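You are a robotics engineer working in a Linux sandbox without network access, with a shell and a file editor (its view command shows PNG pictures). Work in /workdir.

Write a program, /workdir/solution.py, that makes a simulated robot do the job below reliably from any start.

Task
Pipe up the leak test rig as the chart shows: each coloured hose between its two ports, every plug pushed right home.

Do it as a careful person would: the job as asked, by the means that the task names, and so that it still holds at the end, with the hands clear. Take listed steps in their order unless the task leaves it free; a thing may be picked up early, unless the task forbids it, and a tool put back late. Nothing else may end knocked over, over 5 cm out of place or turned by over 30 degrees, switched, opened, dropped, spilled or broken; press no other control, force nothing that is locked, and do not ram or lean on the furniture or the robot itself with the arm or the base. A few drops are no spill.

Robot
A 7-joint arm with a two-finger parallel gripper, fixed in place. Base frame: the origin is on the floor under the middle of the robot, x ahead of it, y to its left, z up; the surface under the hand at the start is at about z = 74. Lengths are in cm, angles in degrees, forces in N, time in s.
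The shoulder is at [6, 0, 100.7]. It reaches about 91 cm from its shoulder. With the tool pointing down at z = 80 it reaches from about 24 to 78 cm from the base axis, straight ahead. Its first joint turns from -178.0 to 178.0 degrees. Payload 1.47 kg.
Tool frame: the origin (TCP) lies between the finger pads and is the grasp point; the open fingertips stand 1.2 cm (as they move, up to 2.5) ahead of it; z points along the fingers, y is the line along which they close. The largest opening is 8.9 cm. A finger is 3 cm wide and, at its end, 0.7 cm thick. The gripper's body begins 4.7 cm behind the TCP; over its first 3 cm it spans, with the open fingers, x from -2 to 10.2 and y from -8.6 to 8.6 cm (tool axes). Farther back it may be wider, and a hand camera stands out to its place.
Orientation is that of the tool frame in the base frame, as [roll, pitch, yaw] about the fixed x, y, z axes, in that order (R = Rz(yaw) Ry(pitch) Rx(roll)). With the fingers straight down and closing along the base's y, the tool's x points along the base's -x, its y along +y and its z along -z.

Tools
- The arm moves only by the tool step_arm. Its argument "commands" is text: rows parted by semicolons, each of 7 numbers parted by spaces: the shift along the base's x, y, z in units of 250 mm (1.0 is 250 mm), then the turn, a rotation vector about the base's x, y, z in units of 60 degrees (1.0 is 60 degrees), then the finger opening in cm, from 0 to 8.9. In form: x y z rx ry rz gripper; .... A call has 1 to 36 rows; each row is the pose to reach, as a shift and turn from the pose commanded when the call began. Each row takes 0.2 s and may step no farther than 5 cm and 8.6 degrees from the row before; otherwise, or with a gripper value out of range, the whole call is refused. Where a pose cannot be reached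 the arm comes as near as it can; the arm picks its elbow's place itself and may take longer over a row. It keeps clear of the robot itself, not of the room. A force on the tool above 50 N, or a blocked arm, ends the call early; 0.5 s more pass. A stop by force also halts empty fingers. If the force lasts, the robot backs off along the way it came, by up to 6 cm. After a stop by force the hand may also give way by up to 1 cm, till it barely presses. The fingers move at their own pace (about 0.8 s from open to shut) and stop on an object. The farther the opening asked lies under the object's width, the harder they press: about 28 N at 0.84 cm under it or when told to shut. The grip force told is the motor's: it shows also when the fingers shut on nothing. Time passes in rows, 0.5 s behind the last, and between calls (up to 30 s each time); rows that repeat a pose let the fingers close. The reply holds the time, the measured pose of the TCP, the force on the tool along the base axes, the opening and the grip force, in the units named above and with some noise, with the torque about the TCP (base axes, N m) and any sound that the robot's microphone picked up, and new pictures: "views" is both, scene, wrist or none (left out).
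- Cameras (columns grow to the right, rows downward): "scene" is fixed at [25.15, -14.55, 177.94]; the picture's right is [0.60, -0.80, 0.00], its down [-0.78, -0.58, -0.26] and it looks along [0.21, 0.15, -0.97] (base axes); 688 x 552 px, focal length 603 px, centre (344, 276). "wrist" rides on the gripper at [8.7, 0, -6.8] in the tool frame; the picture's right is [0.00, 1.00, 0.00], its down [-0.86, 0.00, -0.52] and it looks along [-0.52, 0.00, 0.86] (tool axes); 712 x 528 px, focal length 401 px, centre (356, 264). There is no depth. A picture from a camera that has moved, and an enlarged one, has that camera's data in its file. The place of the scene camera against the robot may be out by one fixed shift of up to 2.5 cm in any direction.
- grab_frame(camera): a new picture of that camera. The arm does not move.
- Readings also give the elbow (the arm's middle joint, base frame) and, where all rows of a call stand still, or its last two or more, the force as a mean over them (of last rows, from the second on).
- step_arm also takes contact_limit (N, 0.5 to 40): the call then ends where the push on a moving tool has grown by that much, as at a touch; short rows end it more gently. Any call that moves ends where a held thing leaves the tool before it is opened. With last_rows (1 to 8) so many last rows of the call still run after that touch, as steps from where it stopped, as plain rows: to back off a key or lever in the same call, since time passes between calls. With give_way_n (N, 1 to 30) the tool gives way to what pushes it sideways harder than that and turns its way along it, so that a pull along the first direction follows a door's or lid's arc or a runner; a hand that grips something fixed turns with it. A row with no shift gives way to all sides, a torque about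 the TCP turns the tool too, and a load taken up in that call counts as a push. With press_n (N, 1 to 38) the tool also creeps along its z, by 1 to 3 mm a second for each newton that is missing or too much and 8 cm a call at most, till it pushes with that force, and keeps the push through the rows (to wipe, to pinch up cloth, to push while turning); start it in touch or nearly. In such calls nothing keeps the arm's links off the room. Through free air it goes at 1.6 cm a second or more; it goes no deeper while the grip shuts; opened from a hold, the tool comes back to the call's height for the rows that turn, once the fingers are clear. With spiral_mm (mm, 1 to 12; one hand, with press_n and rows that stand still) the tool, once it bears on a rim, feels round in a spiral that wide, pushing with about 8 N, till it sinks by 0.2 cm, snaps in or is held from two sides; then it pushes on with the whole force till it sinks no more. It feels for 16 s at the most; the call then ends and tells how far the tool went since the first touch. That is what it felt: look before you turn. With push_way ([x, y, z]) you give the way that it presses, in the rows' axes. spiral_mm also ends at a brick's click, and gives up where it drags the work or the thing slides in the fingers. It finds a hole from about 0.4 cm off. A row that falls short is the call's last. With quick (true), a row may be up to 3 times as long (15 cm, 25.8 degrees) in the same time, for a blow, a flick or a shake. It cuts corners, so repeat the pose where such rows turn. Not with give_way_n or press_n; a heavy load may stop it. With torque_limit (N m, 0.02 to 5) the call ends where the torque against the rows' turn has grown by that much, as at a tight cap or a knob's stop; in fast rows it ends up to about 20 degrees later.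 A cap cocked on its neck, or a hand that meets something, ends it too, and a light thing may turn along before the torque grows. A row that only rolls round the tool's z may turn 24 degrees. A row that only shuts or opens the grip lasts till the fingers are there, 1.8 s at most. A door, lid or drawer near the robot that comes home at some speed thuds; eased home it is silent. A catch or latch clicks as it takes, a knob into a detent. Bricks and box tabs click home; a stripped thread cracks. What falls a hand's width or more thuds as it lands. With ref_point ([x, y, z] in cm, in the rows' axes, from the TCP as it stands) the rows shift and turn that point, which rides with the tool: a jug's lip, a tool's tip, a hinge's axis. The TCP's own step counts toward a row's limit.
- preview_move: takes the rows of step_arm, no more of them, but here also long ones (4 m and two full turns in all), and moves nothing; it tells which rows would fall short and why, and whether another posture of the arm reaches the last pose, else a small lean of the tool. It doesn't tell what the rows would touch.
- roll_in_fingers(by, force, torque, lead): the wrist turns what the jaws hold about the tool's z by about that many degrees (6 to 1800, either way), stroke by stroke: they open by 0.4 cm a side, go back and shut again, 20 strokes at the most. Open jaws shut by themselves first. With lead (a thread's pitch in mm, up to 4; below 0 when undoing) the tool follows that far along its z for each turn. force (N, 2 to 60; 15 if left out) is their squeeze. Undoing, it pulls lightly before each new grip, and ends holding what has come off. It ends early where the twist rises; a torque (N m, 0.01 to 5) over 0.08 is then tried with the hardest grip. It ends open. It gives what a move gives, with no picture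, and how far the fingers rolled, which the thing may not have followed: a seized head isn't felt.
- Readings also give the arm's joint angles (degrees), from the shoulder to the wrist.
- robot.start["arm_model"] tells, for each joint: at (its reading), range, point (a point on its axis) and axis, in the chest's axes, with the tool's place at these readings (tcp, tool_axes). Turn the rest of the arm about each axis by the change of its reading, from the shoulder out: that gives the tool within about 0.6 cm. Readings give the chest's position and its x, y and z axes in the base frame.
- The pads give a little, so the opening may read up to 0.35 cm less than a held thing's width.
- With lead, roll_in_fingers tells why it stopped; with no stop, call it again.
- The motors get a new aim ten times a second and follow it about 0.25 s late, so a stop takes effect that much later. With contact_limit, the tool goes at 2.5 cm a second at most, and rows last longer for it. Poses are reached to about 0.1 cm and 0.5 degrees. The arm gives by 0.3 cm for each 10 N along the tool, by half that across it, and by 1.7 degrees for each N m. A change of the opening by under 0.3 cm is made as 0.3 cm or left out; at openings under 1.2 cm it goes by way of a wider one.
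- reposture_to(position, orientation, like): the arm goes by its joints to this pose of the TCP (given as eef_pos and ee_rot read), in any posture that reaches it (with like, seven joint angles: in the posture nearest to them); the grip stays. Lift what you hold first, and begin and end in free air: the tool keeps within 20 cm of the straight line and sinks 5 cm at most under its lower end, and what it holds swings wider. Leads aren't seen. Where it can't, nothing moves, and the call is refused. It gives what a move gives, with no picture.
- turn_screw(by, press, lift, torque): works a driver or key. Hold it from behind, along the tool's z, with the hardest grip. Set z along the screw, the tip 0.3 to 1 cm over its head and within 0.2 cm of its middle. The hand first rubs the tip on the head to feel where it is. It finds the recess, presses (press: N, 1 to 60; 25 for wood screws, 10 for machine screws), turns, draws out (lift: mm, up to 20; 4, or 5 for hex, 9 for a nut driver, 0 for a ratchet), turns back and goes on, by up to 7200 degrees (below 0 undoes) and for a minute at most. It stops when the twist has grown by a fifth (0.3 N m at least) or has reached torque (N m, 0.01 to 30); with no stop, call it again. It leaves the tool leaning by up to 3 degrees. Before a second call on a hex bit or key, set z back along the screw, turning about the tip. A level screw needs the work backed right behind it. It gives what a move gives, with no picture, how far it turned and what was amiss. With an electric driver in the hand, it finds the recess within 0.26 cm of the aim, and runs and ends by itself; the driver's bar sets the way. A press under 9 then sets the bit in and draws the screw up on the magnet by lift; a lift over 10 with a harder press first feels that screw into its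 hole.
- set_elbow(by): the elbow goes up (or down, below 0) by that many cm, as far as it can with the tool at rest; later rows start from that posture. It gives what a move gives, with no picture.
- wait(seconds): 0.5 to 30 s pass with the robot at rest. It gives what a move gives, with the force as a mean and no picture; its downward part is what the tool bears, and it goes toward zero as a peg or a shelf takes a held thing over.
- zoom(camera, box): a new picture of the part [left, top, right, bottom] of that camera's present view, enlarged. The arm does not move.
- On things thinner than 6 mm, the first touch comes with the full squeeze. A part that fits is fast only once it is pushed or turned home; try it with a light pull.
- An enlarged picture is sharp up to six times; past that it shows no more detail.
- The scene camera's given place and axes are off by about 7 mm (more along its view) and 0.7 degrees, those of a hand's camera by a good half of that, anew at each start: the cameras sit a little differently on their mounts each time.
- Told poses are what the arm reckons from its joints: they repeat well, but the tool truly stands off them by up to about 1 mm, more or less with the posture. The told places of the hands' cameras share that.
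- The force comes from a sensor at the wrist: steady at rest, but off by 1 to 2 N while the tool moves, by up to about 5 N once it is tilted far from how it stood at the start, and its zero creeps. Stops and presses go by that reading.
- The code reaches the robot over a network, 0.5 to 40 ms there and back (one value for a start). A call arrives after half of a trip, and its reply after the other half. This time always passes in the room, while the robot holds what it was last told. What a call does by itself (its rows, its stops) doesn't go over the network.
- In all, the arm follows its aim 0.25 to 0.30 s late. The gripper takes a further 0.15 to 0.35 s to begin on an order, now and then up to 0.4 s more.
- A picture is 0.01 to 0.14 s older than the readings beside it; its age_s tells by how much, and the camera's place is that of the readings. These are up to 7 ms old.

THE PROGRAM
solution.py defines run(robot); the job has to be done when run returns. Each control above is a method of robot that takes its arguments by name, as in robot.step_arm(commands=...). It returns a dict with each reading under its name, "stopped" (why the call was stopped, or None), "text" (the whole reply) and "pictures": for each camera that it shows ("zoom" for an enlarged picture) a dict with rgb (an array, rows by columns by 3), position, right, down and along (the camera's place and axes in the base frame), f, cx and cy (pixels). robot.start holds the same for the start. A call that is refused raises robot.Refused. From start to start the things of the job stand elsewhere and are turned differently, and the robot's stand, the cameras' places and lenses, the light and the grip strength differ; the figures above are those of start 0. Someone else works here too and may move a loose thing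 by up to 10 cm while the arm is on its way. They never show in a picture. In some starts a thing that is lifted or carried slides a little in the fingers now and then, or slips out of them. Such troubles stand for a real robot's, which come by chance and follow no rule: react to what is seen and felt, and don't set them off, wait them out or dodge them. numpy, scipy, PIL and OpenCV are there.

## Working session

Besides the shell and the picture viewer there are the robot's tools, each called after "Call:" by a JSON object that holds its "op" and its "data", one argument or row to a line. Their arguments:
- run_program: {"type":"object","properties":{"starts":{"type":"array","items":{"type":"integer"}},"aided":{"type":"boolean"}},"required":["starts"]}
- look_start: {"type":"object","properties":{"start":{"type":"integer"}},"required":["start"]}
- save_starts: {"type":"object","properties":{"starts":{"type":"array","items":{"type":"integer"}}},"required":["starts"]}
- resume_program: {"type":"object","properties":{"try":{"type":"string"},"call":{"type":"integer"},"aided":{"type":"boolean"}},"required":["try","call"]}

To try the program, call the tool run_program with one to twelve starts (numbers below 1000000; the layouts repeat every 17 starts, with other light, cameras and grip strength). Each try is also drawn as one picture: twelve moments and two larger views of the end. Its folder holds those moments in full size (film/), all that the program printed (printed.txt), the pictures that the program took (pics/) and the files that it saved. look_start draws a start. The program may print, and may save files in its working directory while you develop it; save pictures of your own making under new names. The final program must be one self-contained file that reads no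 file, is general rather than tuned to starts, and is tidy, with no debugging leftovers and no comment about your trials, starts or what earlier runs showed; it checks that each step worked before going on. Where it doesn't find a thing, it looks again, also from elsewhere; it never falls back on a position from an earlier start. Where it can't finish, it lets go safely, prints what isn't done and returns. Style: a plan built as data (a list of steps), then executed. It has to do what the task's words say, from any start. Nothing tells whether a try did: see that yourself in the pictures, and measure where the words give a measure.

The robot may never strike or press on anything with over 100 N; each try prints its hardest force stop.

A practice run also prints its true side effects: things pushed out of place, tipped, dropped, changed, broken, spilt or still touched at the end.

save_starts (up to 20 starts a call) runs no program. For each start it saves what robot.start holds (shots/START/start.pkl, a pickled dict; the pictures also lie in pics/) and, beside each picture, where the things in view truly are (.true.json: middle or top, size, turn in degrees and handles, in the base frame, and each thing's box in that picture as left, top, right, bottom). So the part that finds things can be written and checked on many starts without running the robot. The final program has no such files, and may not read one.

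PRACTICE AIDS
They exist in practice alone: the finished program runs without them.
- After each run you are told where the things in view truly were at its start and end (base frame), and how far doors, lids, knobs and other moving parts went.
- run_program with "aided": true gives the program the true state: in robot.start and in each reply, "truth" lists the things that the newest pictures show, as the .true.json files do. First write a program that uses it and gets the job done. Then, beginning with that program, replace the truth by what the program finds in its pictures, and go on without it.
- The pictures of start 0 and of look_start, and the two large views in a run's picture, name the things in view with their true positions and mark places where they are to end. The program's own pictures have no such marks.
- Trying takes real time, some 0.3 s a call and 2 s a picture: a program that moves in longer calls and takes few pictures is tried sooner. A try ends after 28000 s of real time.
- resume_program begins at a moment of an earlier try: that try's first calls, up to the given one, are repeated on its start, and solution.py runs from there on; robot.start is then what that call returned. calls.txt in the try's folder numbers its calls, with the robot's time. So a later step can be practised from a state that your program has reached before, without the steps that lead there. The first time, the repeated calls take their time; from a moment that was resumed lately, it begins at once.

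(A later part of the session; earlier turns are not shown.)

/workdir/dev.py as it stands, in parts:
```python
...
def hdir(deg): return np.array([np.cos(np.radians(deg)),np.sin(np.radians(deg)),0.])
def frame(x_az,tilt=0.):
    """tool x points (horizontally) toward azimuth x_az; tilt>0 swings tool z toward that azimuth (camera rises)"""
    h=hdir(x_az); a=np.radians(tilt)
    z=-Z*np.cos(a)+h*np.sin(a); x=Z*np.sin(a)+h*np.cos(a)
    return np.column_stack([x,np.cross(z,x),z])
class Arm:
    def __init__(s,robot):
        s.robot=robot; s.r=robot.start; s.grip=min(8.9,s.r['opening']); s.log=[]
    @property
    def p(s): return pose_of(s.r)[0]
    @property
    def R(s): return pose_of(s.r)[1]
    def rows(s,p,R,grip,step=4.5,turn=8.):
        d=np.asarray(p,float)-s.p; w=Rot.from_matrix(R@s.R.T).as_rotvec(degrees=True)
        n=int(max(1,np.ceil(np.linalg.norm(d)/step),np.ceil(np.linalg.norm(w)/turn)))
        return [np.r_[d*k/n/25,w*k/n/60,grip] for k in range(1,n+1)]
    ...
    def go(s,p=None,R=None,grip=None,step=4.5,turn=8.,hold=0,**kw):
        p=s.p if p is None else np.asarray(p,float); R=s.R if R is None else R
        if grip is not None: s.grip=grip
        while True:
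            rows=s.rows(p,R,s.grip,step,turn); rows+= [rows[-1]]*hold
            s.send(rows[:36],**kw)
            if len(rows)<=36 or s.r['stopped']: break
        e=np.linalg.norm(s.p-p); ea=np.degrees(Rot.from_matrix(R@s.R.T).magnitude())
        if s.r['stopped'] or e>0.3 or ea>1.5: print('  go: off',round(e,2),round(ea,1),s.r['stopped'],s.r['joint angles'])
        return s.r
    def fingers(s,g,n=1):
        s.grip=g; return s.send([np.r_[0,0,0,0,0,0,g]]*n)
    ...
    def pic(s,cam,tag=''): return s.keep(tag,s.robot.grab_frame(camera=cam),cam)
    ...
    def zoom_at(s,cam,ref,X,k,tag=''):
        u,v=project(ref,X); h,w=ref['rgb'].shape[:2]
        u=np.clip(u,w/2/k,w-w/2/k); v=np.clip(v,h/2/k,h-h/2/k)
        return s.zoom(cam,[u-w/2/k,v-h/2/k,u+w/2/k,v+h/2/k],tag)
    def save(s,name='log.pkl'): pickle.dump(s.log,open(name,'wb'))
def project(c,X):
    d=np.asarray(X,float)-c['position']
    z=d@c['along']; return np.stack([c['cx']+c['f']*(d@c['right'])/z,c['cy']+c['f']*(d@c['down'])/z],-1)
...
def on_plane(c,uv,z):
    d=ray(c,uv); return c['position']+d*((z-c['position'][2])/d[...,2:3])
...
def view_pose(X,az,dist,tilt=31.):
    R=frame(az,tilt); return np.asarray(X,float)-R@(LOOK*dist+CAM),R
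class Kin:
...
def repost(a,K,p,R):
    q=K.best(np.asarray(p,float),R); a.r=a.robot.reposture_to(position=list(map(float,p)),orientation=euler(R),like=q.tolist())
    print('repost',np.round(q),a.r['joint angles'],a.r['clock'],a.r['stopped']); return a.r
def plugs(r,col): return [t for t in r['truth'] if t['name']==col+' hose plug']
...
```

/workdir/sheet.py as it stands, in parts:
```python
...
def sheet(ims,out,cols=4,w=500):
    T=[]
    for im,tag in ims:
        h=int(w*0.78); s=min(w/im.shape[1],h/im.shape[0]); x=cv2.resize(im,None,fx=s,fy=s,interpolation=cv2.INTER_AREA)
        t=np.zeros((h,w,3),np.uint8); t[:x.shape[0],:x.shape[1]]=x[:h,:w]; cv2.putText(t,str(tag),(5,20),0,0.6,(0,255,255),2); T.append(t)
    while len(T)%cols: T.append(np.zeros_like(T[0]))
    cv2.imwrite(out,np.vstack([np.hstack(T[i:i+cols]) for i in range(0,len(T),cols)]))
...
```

View /workdir/my/s1.png

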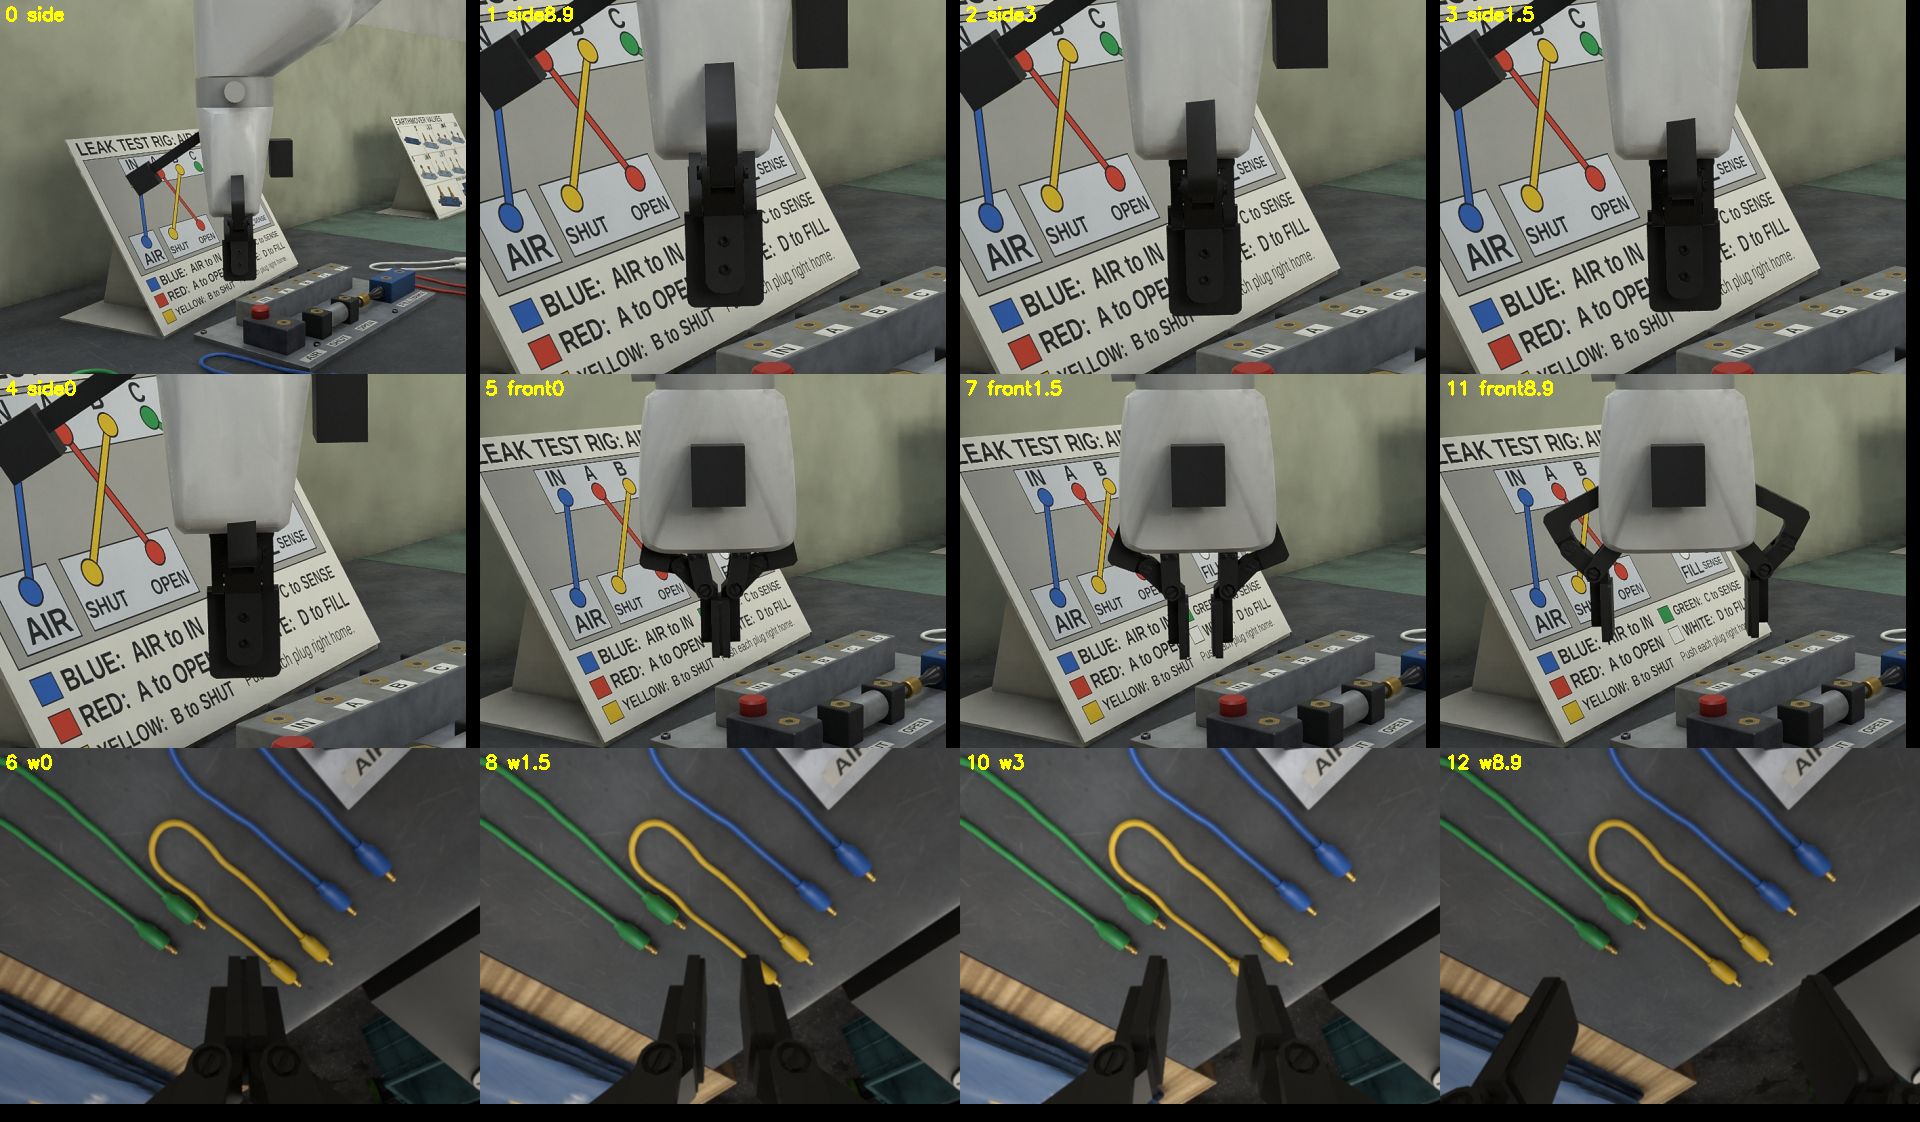

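View /workdir/my/sheet.png

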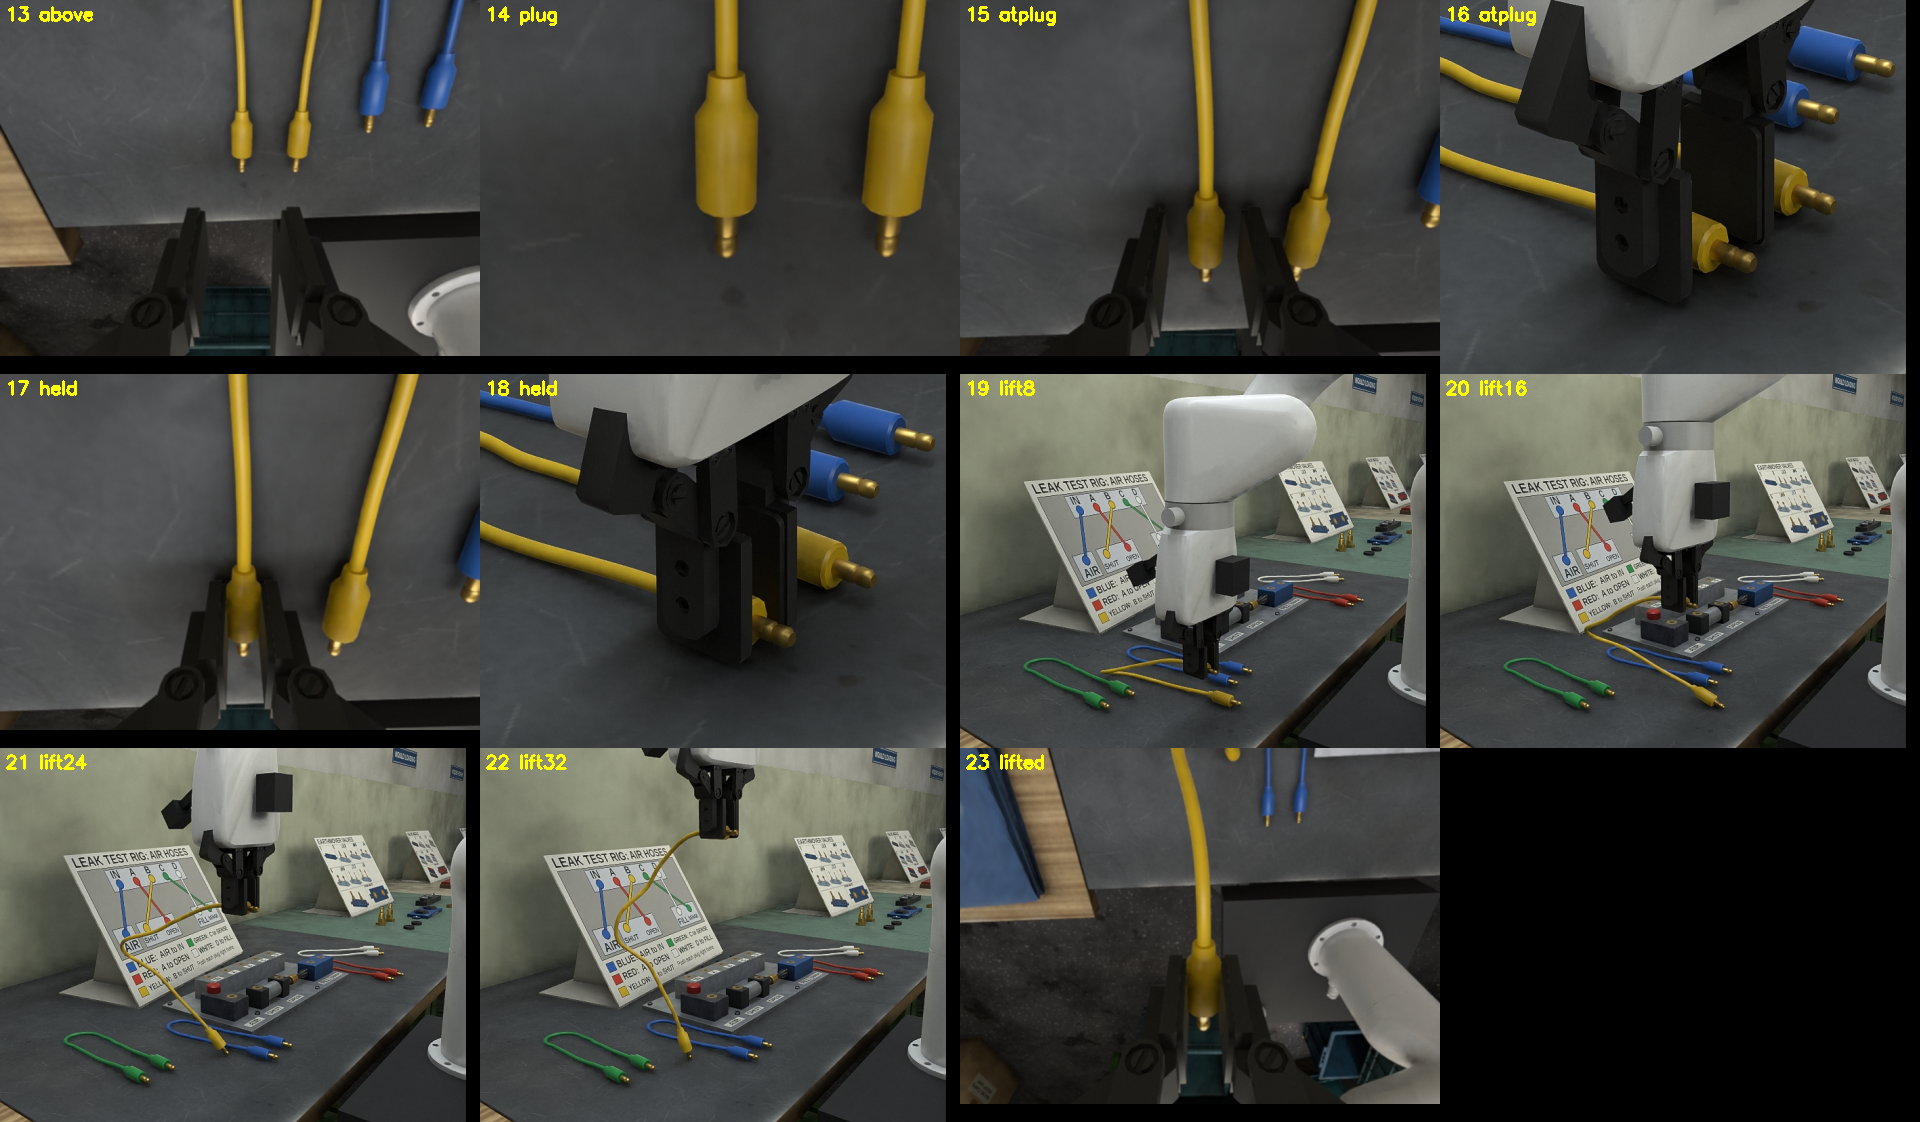

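```bash
cd /workdir; cat > g.py <<'EOF'
import pickle,cv2,numpy as np
from dev import *
L=pickle.load(open('runs/004_start6/log.pkl','rb'))
def ortho(c,axes,r0,r1,s=25,off=np.zeros(3)):
    a,b=np.meshgrid(np.arange(r0[0],r0[1],1/s),np.arange(r1[0],r1[1],1/s))
    X=np.zeros(a.shape+(3,)); X[...,axes[0]]=a; X[...,axes[1]]=b; X+=off
    uv=project(c,c['p']+X@c['R'].T).astype(np.float32)
    im=cv2.remap(c['rgb'][...,::-1],uv[...,0],uv[...,1],cv2.INTER_CUBIC)
    im=(255*(im/255.)**0.6).astype(np.uint8)
    for x in range(r0[0],r0[1],2):
        cv2.line(im,((x-r0[0])*s,0),((x-r0[0])*s,2000),(0,0,255) if x==0 else (0,200,0),1); cv2.putText(im,str(x),((x-r0[0])*s+2,12),0,.4,(0,0,255))
    for y in range(r1[0],r1[1],2):
        cv2.line(im,(0,(y-r1[0])*s),(2000,(y-r1[0])*s),(0,0,255) if y==0 else (0,200,0),1); cv2.putText(im,str(y),(0,(y-r1[0])*s-2),0,.4,(0,0,255))
    return im
cv2.imwrite('my/sheet.png',np.hstack([ortho(L[0],(0,2),(-10,14),(-28,6)),ortho(L[4],(0,2),(-10,14),(-28,6)),ortho(L[9],(1,2),(-8,8),(-28,6))]))
EOF
python3 g.py
```

```text
(no output)
```

View /workdir/my/sheet.png

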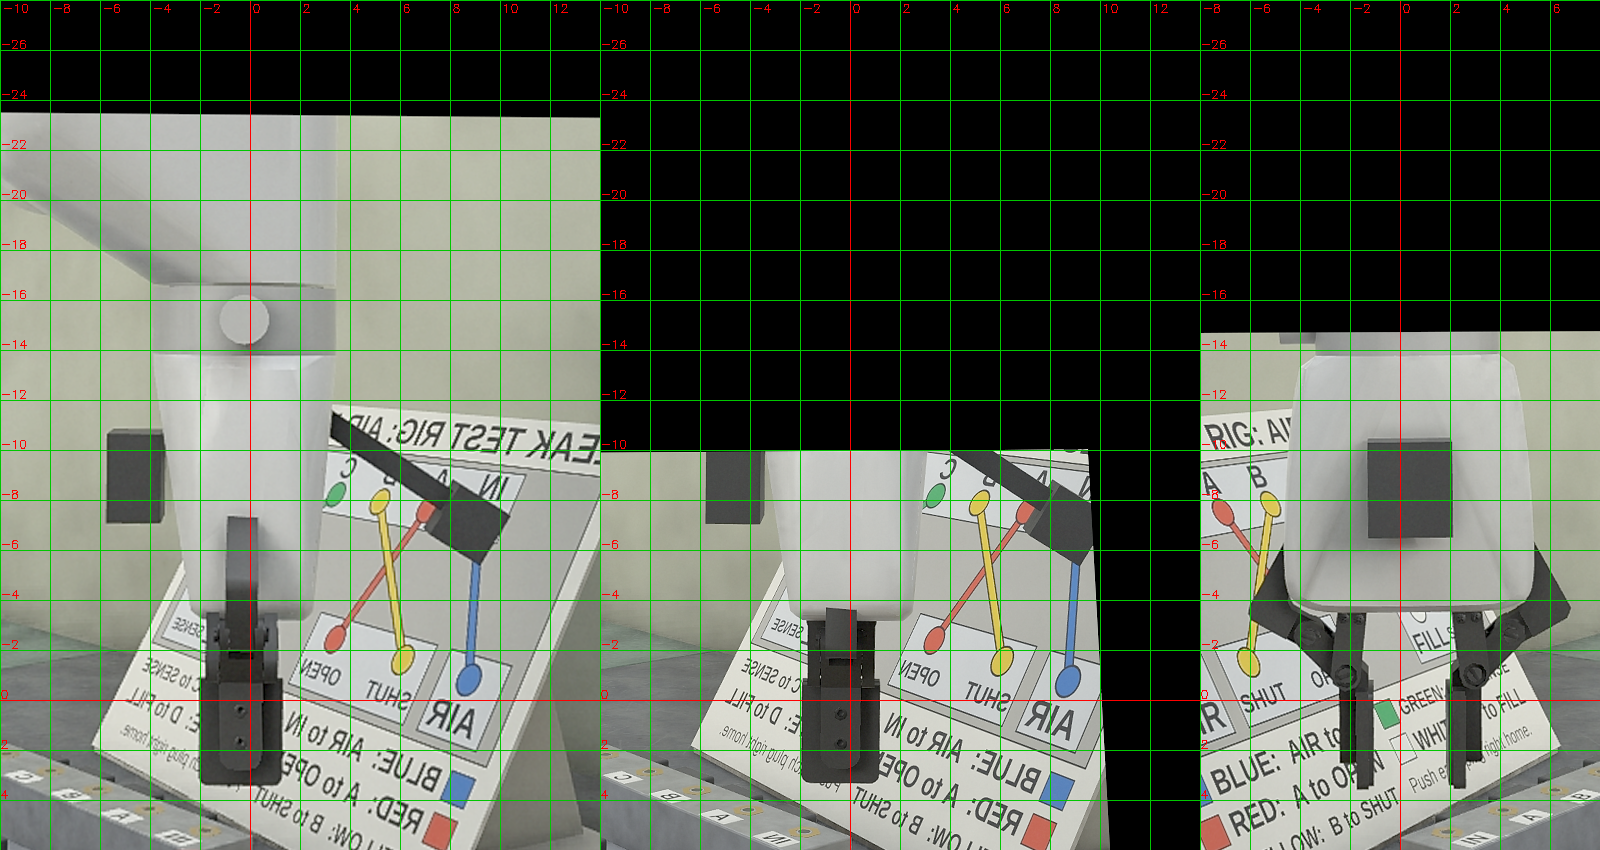

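```bash
cd /workdir; cat > g.py <<'EOF'
import pickle,cv2,numpy as np
from dev import *
L=pickle.load(open('runs/004_start6/log.pkl','rb'))
def ortho(c,O,e0,e1,r0,r1,s=100):
    a,b=np.meshgrid(np.arange(r0[0],r0[1],1/s),np.arange(r1[0],r1[1],1/s))
    X=O+a[...,None]*e0+b[...,None]*e1
    uv=project(c,X).astype(np.float32)
    im=cv2.remap(c['rgb'][...,::-1],uv[...,0],uv[...,1],cv2.INTER_CUBIC)
    for x in np.arange(r0[0],r0[1],.5):
        cv2.line(im,(int((x-r0[0])*s),0),(int((x-r0[0])*s),20),(0,200,0),1); cv2.putText(im,str(x),(int((x-r0[0])*s)+2,32),0,.4,(0,255,255))
    for y in np.arange(r1[0],r1[1],.5):
        cv2.line(im,(0,int((y-r1[0])*s)),(20,int((y-r1[0])*s)),(0,200,0),1); cv2.putText(im,str(y),(20,int((y-r1[0])*s)),0,.4,(0,255,255))
    return im
d=hdir(-182)
cv2.imwrite('my/sheet.png',ortho(L[14],np.array([27.3,25,74.75]),d,np.cross(d,Z),(-3.5,3.5),(-1.5,1.5),160))
EOF
python3 g.py
```

```text
(no output)
```

View /workdir/my/sheet.png

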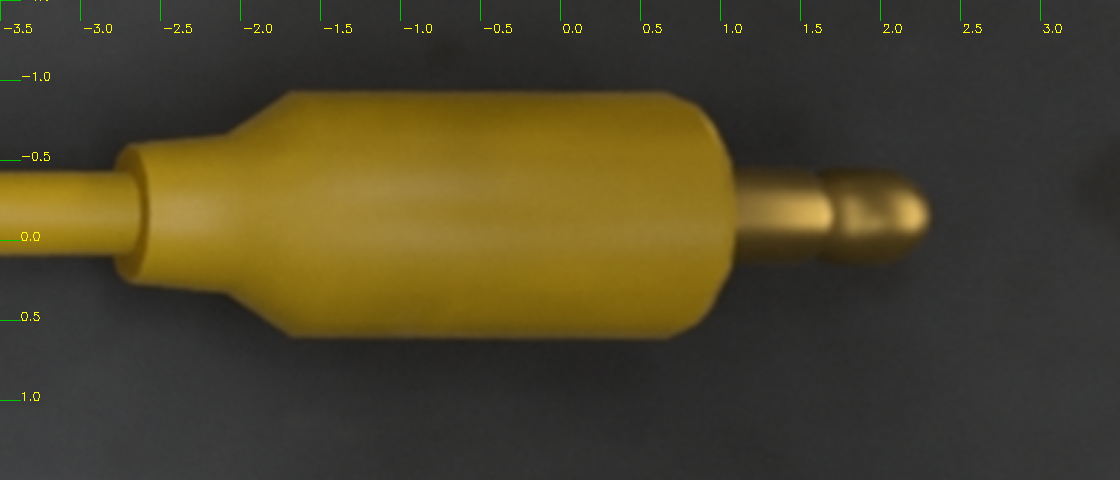

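```bash
cd /workdir; cat > solution.py <<'EOF'
import sys,os,time
sys.path.insert(0,'/workdir')
from dev import *
def run(robot):
    a=Arm(robot); K=Kin(robot.start); t=time.time()
    C=np.array([45.,-7.,78.])
    first=True
    for off,az,dist,tilt in [((0,0),0,45,-10),((0,0),0,32,0),((0,0),60,35,10),((0,0),-60,35,10),((0,9),0,22,-10),((0,-11),0,22,-10),((0,9),90,20,10),((0,-11),-90,20,10),((0,0),-90,35,-20),((0,0),90,35,-20)]:
        p,R=view_pose(C+[*off,0],az,dist,tilt); print(p)
        if first: repost(a,K,p,R); first=False
        a.go(p,R,hold=2); print(a.r['joint angles'])
        w=a.pic('wrist','rig')
    a.save()
EOF
```

```text
(no output)
```

Call:
{"op": "run_program", "data": {
  "starts": [6]
}}

```text
start 6: the program ran to its end; ended at 32 s after 21 calls; force stops 0; side effects: none; picture: runs/005_start6/film.png
truly, at the start (base frame, cm): blue air hose middle [40.9, 14.4, 74.3]; blue hose plug middle [30.2, 15.9, 74.7], turned -87.0 degrees; blue hose plug middle [30.4, 11.7, 74.7], turned -87.0 degrees; red air hose middle [39.0, -30.6, 74.3]; red hose plug middle [28.9, -26.9, 74.7], turned -98.0 degrees; red hose plug middle [28.2, -31.1, 74.7], turned -98.0 degrees; yellow air hose middle [37.8, 22.4, 74.3]; yellow hose plug middle [27.3, 25.0, 74.7], turned -92.0 degrees; yellow hose plug middle [27.2, 20.8, 74.7], turned -92.0 degrees; green air hose middle [50.3, 27.3, 74.3]; green hose plug middle [39.9, 30.2, 74.7], turned -95.0 degrees; green hose plug middle [39.6, 26.0, 74.7], turned -95.0 degrees; white air hose middle [47.1, -39.5, 74.3]; white hose plug middle [37.3, -43.9, 74.7], turned -54.0 degrees; white hose plug middle [39.8, -47.3, 74.7], turned -54.0 degrees; hose chart middle [70.9, -5.8,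 87.3], turned -80.0 degrees
truly, at the end (base frame, cm): blue air hose middle [40.9, 14.4, 74.3]; blue hose plug middle [30.2, 15.9, 74.7], turned -87.0 degrees; blue hose plug middle [30.4, 11.7, 74.7], turned -87.0 degrees; red air hose middle [39.0, -30.6, 74.3]; red hose plug middle [28.9, -26.9, 74.7], turned -98.0 degrees; red hose plug middle [28.2, -31.1, 74.7], turned -98.0 degrees; yellow air hose middle [37.8, 22.4, 74.3]; yellow hose plug middle [27.3, 25.0, 74.7], turned -92.0 degrees; yellow hose plug middle [27.2, 20.8, 74.7], turned -92.0 degrees; green air hose middle [50.3, 27.3, 74.3]; green hose plug middle [39.9, 30.2, 74.7], turned -95.0 degrees; green hose plug middle [39.6, 26.0, 74.7], turned -95.0 degrees; white air hose middle [47.1, -39.5, 74.3]; white hose plug middle [37.3, -43.9, 74.7], turned -54.0 degrees; white hose plug middle [39.8, -47.3, 74.7], turned -54.0 degrees; hose chart middle [70.9, -5.8, 87.3], turned -80.0 degrees
[ 64.86833436  -7.         106.69376192]
repost [ -6.  43.  -0.  37.  -1. 110.  -7.] [-6.9, 42.3, 1.9, 37.8, -2.5, 109.7, -6.0] 4.1 None
[-7.2, 42.7, 2.0, 37.3, -2.2, 110.2, -6.1]
[52.85741885 -7.         98.58342347]
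[-10.1, 0.0, 1.6, 113.8, -0.1, 66.0, -8.4]
[ 47.62332993  -2.45625928 102.43288274]
[-5.1, -15.0, -2.7, 124.4, 9.5, 67.0, -71.2]
[ 47.62332993 -11.54374072 102.43288274]
[-25.7, -14.8, 12.2, 124.5, -4.1, 63.1, 47.8]
[49.73077221  2.         89.37746289]
[-14.3, 6.6, 17.3, 120.5, -1.9, 63.0, 4.0]
[ 49.73077221 -18.          89.37746289]
[-26.3, 12.1, 5.8, 113.0, -5.2, 64.4, -17.9]
[45.          1.8322257  88.44417648]
[-15.5, -8.2, 13.5, 140.4, 15.6, 49.2, -102.6]
[ 45.         -17.8322257   88.44417648]
  go: off 5.81 53.4 None [98.5, -100.5, -64.0, 123.1, -83.4, 127.2, -175.5]
[98.5, -100.5, -64.0, 123.1, -83.4, 127.2, -175.5]
[ 45.         -23.76018208  96.53616721]
  go: off 14.15 60.3 None [102.1, -107.4, -59.6, 123.3, -88.0, 134.3, -175.3]
[102.1, -107.4, -59.6, 123.3, -88.0, 134.3, -175.3]
[45.          9.76018208 96.53616721]
[125.7, -65.3, -68.1, 118.7, -64.9, 114.4, -21.1]
```

```bash
cd /workdir; cat > ba0.py <<'EOF'
import pickle,cv2,numpy as np,sys
from dev import *
from scipy.optimize import least_squares
from scipy import ndimage as ndi
L=pickle.load(open('runs/005_start6/log.pkl','rb'))
def rings(rgb):
    f=cv2.GaussianBlur(rgb.astype(np.float32),(0,0),0.6); r,g,b=f[...,0],f[...,1],f[...,2]
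    y=(0.5*(r+g)-b)
    m=((r-b>30)&(g-b>18)&(r>g)&(r-g<0.45*r)).astype(np.uint8)
    cs,h=cv2.findContours(m,cv2.RETR_CCOMP,cv2.CHAIN_APPROX_NONE); out=[]
    for c,hh in zip(cs,h[0]):
        if hh[3]<0 and hh[2]>=0 and cv2.contourArea(c)>40:
            M=cv2.moments(c); out.append((M['m10']/M['m00']+.5,M['m01']/M['m00']+.5,M['m00']))
    return np.array(out).reshape(-1,3)
obs=[]
for i,c in enumerate(L):
    o=rings(c['rgb']); P=on_plane(c,o[:,:2],78.5)
    for uv,p in zip(o,P): obs.append((i,uv[:2],p,uv[2]))
cl=[]
for ob in obs:
    for k in cl:
        if np.linalg.norm(k[0][2]-ob[2])<1.8: k.append(ob); break
    else: cl.append([ob])
cl=[k for k in cl if len(k)>=3]; print([len(k) for k in cl])
def cam(c,x):
    A=np.column_stack([c['right'],c['down'],c['along']]); A2=A@Rot.from_rotvec(x[3:6]).as_matrix()
    return dict(c,position=c['position']+A@x[:3],right=A2[:,0],down=A2[:,1],along=A2[:,2],f=c['f']*(1+x[6]))
for wf in (1e4,0):
  def res(x):
    o=[]
    for j,k in enumerate(cl):
        for i,uv,p,_ in k: o+=list(project(cam(L[i],x),x[7+3*j:10+3*j])-uv)
    return np.r_[o,x[6]*wf]
  x0=np.r_[np.zeros(7),np.concatenate([k[0][2] for k in cl])]
  s=least_squares(res,x0,loss='soft_l1',f_scale=0.4); print(s.x[:3],np.degrees(s.x[3:6]),s.x[6],np.sqrt(np.mean(s.fun**2)))
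  P=s.x[7:].reshape(-1,3); P=P[np.lexsort((P[:,1],P[:,0]>48))]; print(np.round(P,2))
  ii=np.array([o[0] for k in cl for o in k]); e=s.fun[:-1].reshape(-1,2)
  for i in range(len(L)): print(i,(ii==i).sum(),np.round(e[ii==i].mean(0),2),np.round(e[ii==i].std(0),2))
  if wf: pickle.dump((s.x[:7],P),open('my/cal6.pkl','wb'))
x,P=pickle.load(open('my/cal6.pkl','rb'))
c=cam(L[1],x); ims=[]
for z in (78.2,74.4):
  s=22; a,b=np.meshgrid(np.arange(-30,14,1/s),np.arange(30,62,1/s)); X=np.stack([b,a,0*a+z],-1)[::-1,::-1]
  uv=project(c,X).astype(np.float32)-.5; im=cv2.remap(c['rgb'][...,::-1],uv[...,0],uv[...,1],cv2.INTER_CUBIC)
  for v in range(-30,14,2): cv2.line(im,((14-v)*s,0),((14-v)*s,900),(0,120,0),1); cv2.putText(im,str(v),((14-v)*s,12),0,.4,(0,255,255))
  for v in range(30,62,2): cv2.line(im,(0,(62-v)*s),(1200,(62-v)*s),(0,120,0),1); cv2.putText(im,str(v),(0,(62-v)*s),0,.4,(0,255,255))
  ims.append(im)
cv2.imwrite('my/sheet.png',np.hstack(ims))
EOF
python3 ba0.py
```

```text
[7, 8, 10, 10, 9, 10, 9, 9, 8, 10]
[-0.16423921  0.26570333  0.32645432] [0.03672914 0.25540561 0.50669495] -5.115595361372499e-07 0.2986455004452249
[[ 40.56 -22.28  78.35]
 [ 40.57 -17.77  78.35]
 [ 40.59  -5.46  78.34]
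 [ 40.61   1.54  78.33]
 [ 41.61   7.55  78.3 ]
 [ 50.39 -17.29  78.72]
 [ 50.39 -12.28  78.73]
 [ 50.4   -7.28  78.72]
 [ 50.4   -2.28  78.71]
 [ 50.41   2.73  78.7 ]]
0 10 [-0.01 -0.15] [0.1  0.08]
1 10 [ 0.05 -0.07] [0.1  0.07]
2 10 [ 0.26 -0.03] [0.09 0.12]
3 10 [-0.44 -0.05] [0.1  0.06]
4 8 [ 0.08 -0.39] [0.22 0.14]
5 7 [0.42 0.2 ] [0.29 0.19]
6 7 [-0.48 -0.03] [0.18 0.12]
7 10 [-0.05  0.23] [0.08 0.11]
8 10 [0.33 0.05] [0.09 0.14]
9 8 [-0.69  0.16] [0.13 0.11]
[-0.16565619  0.26409054  0.34348419] [0.03528616 0.25749107 0.50614827] -0.0008455634445663335 0.29772673674824696
[[ 40.57 -22.28  78.35]
 [ 40.57 -17.77  78.35]
 [ 40.59  -5.46  78.34]
 [ 40.61   1.54  78.33]
 [ 41.61   7.55  78.31]
 [ 50.39 -17.29  78.72]
 [ 50.4  -12.28  78.73]
 [ 50.4   -7.28  78.72]
 [ 50.4   -2.27  78.7 ]
 [ 50.41   2.73  78.7 ]]
0 10 [-0.01 -0.15] [0.12 0.08]
1 10 [ 0.05 -0.07] [0.1  0.07]
2 10 [ 0.26 -0.03] [0.1  0.11]
3 10 [-0.43 -0.04] [0.1  0.06]
4 8 [ 0.08 -0.39] [0.2  0.13]
5 7 [0.44 0.2 ] [0.29 0.18]
6 7 [-0.47 -0.05] [0.16 0.12]
7 10 [-0.06  0.24] [0.08 0.11]
8 10 [0.33 0.06] [0.09 0.15]
9 8 [-0.69  0.15] [0.12 0.12]
```

View /workdir/my/sheet.png

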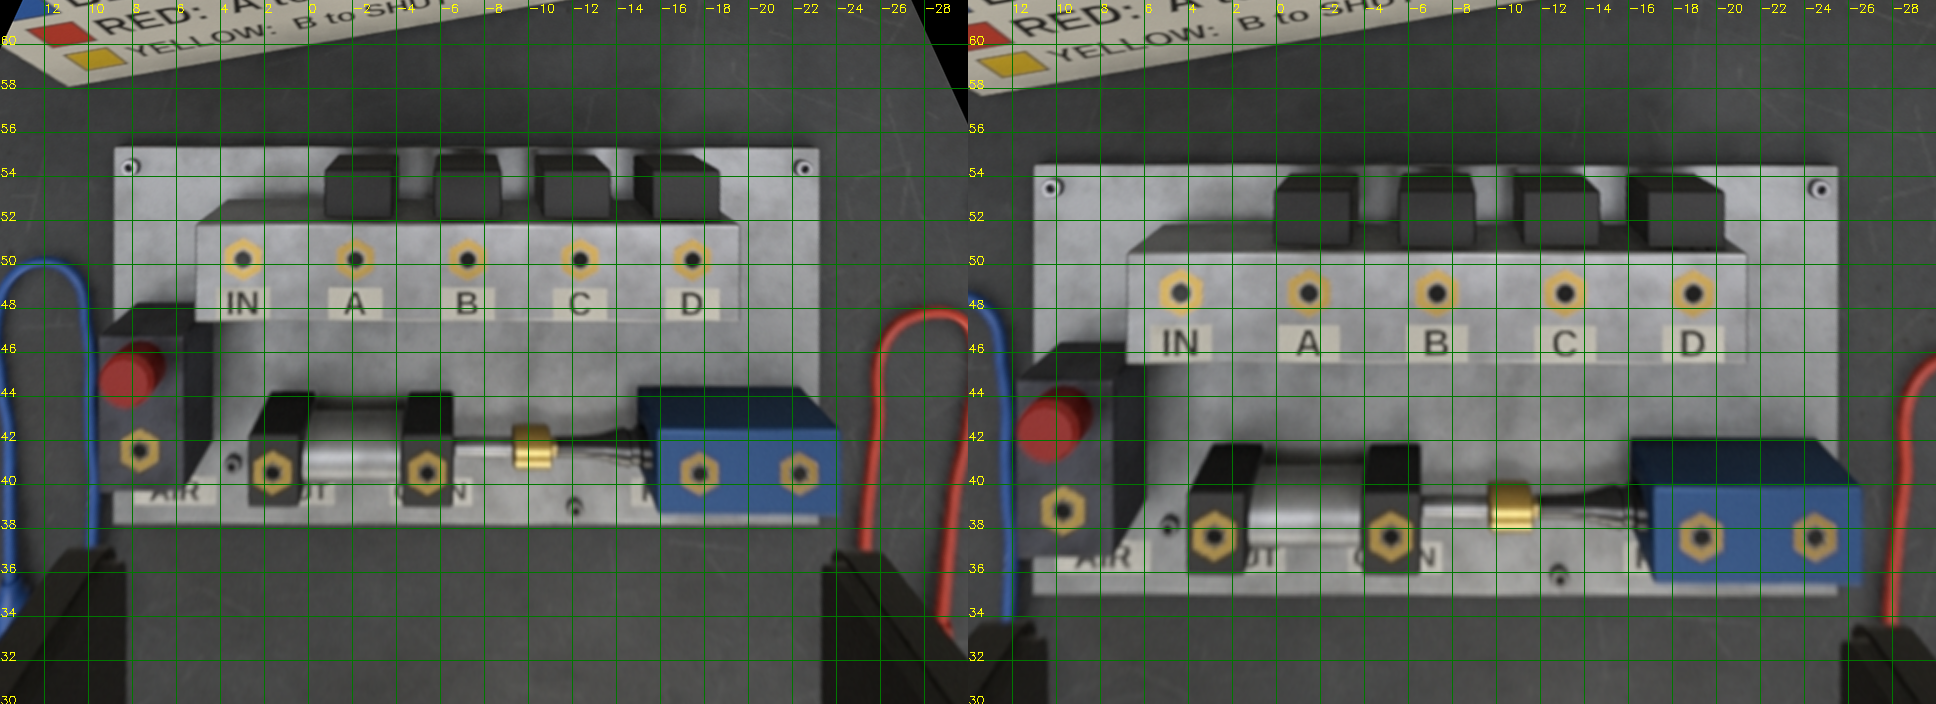

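```bash
cd /workdir; cat >> dev.py <<'EOF'
RIG=dict(IN=(-10,0,0),A=(-5,0,0),B=(0,0,0),C=(5,0,0),D=(10,0,0),AIR=(-14.8,-8.8,-.4),SHUT=(-8.8,-9.8,-.4),OPEN=(-1.8,-9.8,-.4),FILL=(10.5,-9.8,-.4),SENSE=(15,-9.8,-.4))
def port6(n):
    u,v,w=RIG[n]; az=-90.1
    return np.array([50.40,-7.28,78.72])+u*hdir(az)+v*hdir(az+90)+w*Z
G=np.array([-0.95,0,1.85])
def say(a,tag=''):
    r=a.r; extra={k:v for k,v in r.items() if k not in ('stopped','text','clock','eef_pos','ee_rot','wrist_force','moment','opening','grip_force','joint angles','elbow','chest position','chest axes','pictures','truth',"joints allow a turn about the tool's z of",'mean force')}
    print(tag,r['clock'],r['eef_pos'],r['ee_rot'],'F',r['wrist_force'],'op',r['opening'],r['grip_force'],'q',np.round(r['joint angles']).astype(int).tolist(),r['stopped'] or '',extra or '')
def tr(r,col):
    for t in r.get('truth') or []:
        if t['name'].startswith(col): print('   ',t['name'],t['centre'],t.get('yaw'),t.get('tilt'),t.get('top_z',''))
EOF
cat > solution.py <<'EOF'
import sys,os,time
sys.path.insert(0,'/workdir')
from dev import *
def run(robot):
    a=Arm(robot); K=Kin(robot.start); t=time.time()
    sc=robot.start['pictures']['scene']
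    c=np.array([27.2,20.8,74.75]); az=178; d=hdir(az)
    R=frame(az,60); p=c-0.85*d-R@G
    repost(a,K,p+[0,0,20],R); a.go(p+[0,0,4],R,grip=3,hold=1); say(a)
    a.go(p,R,step=1,hold=1); say(a); a.zoom_at('scene',sc,c+[5,0,3],2,'at')
    a.fingers(0,2); say(a); a.pic('wrist','held')
    a.go(p+[0,0,10],R,step=2); say(a)
    P=port6('SHUT')
    Ri=frame(-90,-30); 
    def at(h): return P+Z*(h+1.5+1.75)-Ri@G
    a.go(at(8)+[-8,10,0],frame(-135,15),step=2,turn=5); a.pic('scene','mid'); say(a)
    a.go(at(6),Ri,step=2,turn=5); a.pic('scene','above'); say(a)
    a.go(at(0.5),Ri,step=1,hold=2); a.zoom_at('scene',sc,P,5,'hover'); w=a.pic('wrist','hover'); a.zoom_at('wrist',w,P+2*Z,2.5,'hover'); say(a)
    for h in (0,-0.4,-0.8,-1.2,-1.5,-1.8,-2.1):
        a.go(at(h),Ri,step=0.2,hold=2,contact_limit=25); say(a,h)
    a.zoom_at('scene',sc,P,5,'in'); a.zoom_at('wrist',w,P+2*Z,2.5,'in')
    a.fingers(3,2); say(a)
    a.go(a.p-Ri[:,2]*6+Ri[:,0]*3,step=1.5); a.go(a.p+[0,-10,8],step=3,hold=5); r=robot.grab_frame(camera='scene'); tr(r,'yellow'); a.zoom_at('scene',sc,P,1.5,'after')
    p,R=view_pose(P,-90,35,10); a.go(p,R); a.pic('wrist','after')
    print(time.time()-t)
    a.save()
EOF
```

```text
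(no output)
```

Call:
{"op": "run_program", "data": {
  "starts": [6],
  "aided": true
}}

```text
start 6: the program did not end by itself; ended at 16115 s after 17278 calls; force stops 0; side effects: yellow hose b is still touched; picture: runs/006_start6/film.png
truly, at the start (base frame, cm): blue air hose middle [40.9, 14.4, 74.3]; blue hose plug middle [30.2, 15.9, 74.7], turned -87.0 degrees; blue hose plug middle [30.4, 11.7, 74.7], turned -87.0 degrees; red air hose middle [39.0, -30.6, 74.3]; red hose plug middle [28.9, -26.9, 74.7], turned -98.0 degrees; red hose plug middle [28.2, -31.1, 74.7], turned -98.0 degrees; yellow air hose middle [37.8, 22.4, 74.3]; yellow hose plug middle [27.3, 25.0, 74.7], turned -92.0 degrees; yellow hose plug middle [27.2, 20.8, 74.7], turned -92.0 degrees; green air hose middle [50.3, 27.3, 74.3]; green hose plug middle [39.9, 30.2, 74.7], turned -95.0 degrees; green hose plug middle [39.6, 26.0, 74.7], turned -95.0 degrees; white air hose middle [47.1, -39.5, 74.3]; white hose plug middle [37.3, -43.9, 74.7], turned -54.0 degrees; white hose plug middle [39.8, -47.3, 74.7], turned -54.0 degrees; hose chart middle [70.9, -5.8, 87.3], turned -80.0 degrees
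truly, at the end (base frame, cm): blue air hose middle [40.9, 14.4, 74.3]; blue hose plug middle [30.2, 15.9, 74.7], turned -87.0 degrees; blue hose plug middle [30.4, 11.7, 74.7], turned -87.0 degrees; red air hose middle [39.0, -30.6, 74.3]; red hose plug middle [28.9, -26.9, 74.7], turned -98.0 degrees; red hose plug middle [28.2, -31.1, 74.7], turned -98.0 degrees; yellow air hose middle [40.3, 20.9, 82.6]; yellow hose plug middle [30.3, 17.7, 75.0], turned -76.0 degrees; yellow hose plug middle [36.7, 10.2, 86.7], turned -28.0 degrees; green air hose middle [50.3, 27.3, 74.3]; green hose plug middle [39.9, 30.2, 74.7], turned -95.0 degrees; green hose plug middle [39.6, 26.0, 74.7], turned -95.0 degrees; white air hose middle [47.1, -39.5, 74.3]; white hose plug middle [37.3, -43.9, 74.7], turned -54.0 degrees; white hose plug middle [39.8, -47.3, 74.7], turned -54.0 degrees; hose chart middle [70.9, -5.8, 87.3], turned -80.0 degrees
repost [  23.   13.   -0.  111.   23.  111. -158.] [21.4, 13.3, 1.5, 111.4, 22.8, 111.3, -157.9] 7.0 None
 8.6 [29.17, 20.73, 80.5] [179.7, -60.1, 178.4] F [0.1, 0.2, 0.4] op 3.04 0.0 q [21, 30, 3, 116, 21, 90, -165]  
 10.3 [29.18, 20.8, 76.55] [-179.8, -59.9, 178.0] F [-0.1, -0.7, 3.3] op 3.04 0.1 q [23, 36, 2, 115, 22, 86, -167]  
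 11.8 [29.25, 20.84, 76.56] [180.0, -59.9, 177.7] F [1.0, 1.0, 4.5] op 1.51 27.7 q [23, 36, 2, 115, 22, 86, -167]  
 13.4 [29.03, 20.68, 86.41] [-179.8, -60.0, 178.0] F [0.1, 0.2, -0.1] op 1.51 27.6 q [21, 22, 3, 116, 22, 98, -162]  
 16.7 [32.67, 9.71, 90.7] [-179.9, -15.0, -135.0] F [0.0, 0.3, -0.1] op 1.51 27.4 q [-85, 47, 119, 143, -39, 85, -165]  
  go: off 6.92 33.4 None [-73.6, 117.4, 123.6, 145.2, -74.0, 125.0, -175.2]
 18.6 [36.42, 5.18, 89.82] [175.5, 6.0, -114.5] F [0.1, 0.1, -0.3] op 1.51 28.1 q [-74, 117, 124, 145, -74, 125, -175]  {'out of reach, approached as far as the arm can': 'row 7 (row 7: joint 2, 7 at its end (1 is at the shoulder); short by 1.0 cm and 4.0 degrees)'}
  go: off 9.54 33.5 None [-73.6, 117.3, 123.7, 145.1, -73.9, 124.9, -175.2]
 19.4 [36.42, 5.18, 89.85] [175.5, 6.0, -114.6] F [0.0, 0.1, -0.4] op 1.51 27.9 q [-74, 117, 124, 145, -74, 125, -175]  {'out of reach, approached as far as the arm can': 'row 1 (row 1: joint 2, 7 at its end (1 is at the shoulder); short by 1.0 cm and 3.0 degrees)'}
```

```bash
cd /workdir; rm -f runs/006_start6/calls.txt.bak; du -sh runs/006_start6; ls runs/006_start6/pics | head -30
```

```text
8.4M	runs/006_start6
000_scene.json
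000_scene.png
000_wrist.json
000_wrist.png
005_zoom.json
005_zoom.png
007_wrist.json
007_wrist.png
011_scene.json
011_scene.png
013_scene.json
013_scene.png
015_zoom.json
015_zoom.png
016_wrist.json
016_wrist.png
017_zoom.json
017_zoom.png
```

```bash
cd /workdir; python3 - <<'EOF'
s=open('dev.py').read()
s=s.replace("""class Arm:
    def __init__(s,robot):
        s.robot=robot;""","""class Watchdog(BaseException): pass
class Guard:
    def __init__(s,robot,calls=400,secs=500):
        s._r=robot; s._n=calls; s._t=time.time()+secs; s.start=robot.start; s.Refused=robot.Refused
    def __getattr__(s,k):
        f=getattr(s._r,k)
        def g(*a,**kw):
            s._n-=1
            if s._n<0 or time.time()>s._t: raise Watchdog('watchdog')
            return f(*a,**kw)
        return g
class Arm:
    def __init__(s,robot):
        robot=Guard(robot)
        s.robot=robot;""")
s=s.replace("""        while True:
            rows=s.rows""","""        for _ in range(3):
            rows=s.rows""")
s=s.replace("""        if s.r['stopped'] or e>0.3 or ea>1.5: print(""","""        if e>3 or ea>10: s.save(); say(s,'FAR'); raise Watchdog('far off')
        if s.r['stopped'] or e>0.3 or ea>1.5: print(""")
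s=s.replace("""    print('repost',np.round(q),a.r['joint angles'],a.r['clock'],a.r['stopped']); return a.r""","""    say(a,'repost'); return a.r""")
open('dev.py','w').write(s)
EOF
cat > solution.py <<'EOF'
import sys,os,time
sys.path.insert(0,'/workdir')
from dev import *
def run(robot):
    a=Arm(robot); K=Kin(robot.start); t=time.time()
    sc=robot.start['pictures']['scene']
    c=np.array([27.2,20.8,74.75]); az=178; d=hdir(az)
    R=frame(az,60); p=c-0.85*d-R@G+0.1*Z
    repost(a,K,p+[0,0,20],R); a.go(p+[0,0,4],R,grip=3,hold=1); say(a)
    a.go(p,R,step=1,hold=1); say(a); a.zoom_at('scene',sc,c+[5,0,3],2,'at')
    a.fingers(0,2); say(a); a.pic('wrist','held')
    a.go(p+[0,0,28],R,step=3); say(a)
    P=port6('SHUT')
    Ri=frame(-90,-30); 
    def at(h): return P+Z*(h+1.5+1.75)-Ri@G
    repost(a,K,at(25)+[-2,0,0],Ri); a.pic('scene','mid')
    a.go(at(15)+[-2,0,0],Ri,step=2,turn=5); a.pic('scene','above'); say(a)
    a.go(at(6),Ri,step=2,turn=5); a.pic('scene','above'); say(a)
    a.go(at(0.5),Ri,step=1,hold=2); a.zoom_at('scene',sc,P,5,'hover'); w=a.pic('wrist','hover'); a.zoom_at('wrist',w,P+2*Z,2.5,'hover'); say(a)
    for h in (0,-0.4,-0.8,-1.2,-1.5,-1.8,-2.1):
        a.go(at(h),Ri,step=0.2,hold=2,contact_limit=25); say(a,h)
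        if a.r['wrist_force'][2]>25: break
    a.zoom_at('scene',sc,P,5,'in'); a.zoom_at('wrist',w,P+2*Z,2.5,'in')
    a.fingers(3,2); say(a)
    a.go(a.p-Ri[:,2]*6+Ri[:,0]*3,step=1.5); a.go(a.p+[0,-10,8],step=3,hold=5); r=robot.grab_frame(camera='scene'); tr(r,'yellow'); a.zoom_at('scene',sc,P,1.5,'after')
    p,R=view_pose(P,-90,35,10); a.go(p,R); a.pic('wrist','after')
    print(time.time()-t)
    a.save()
EOF
```

```text
(no output)
```

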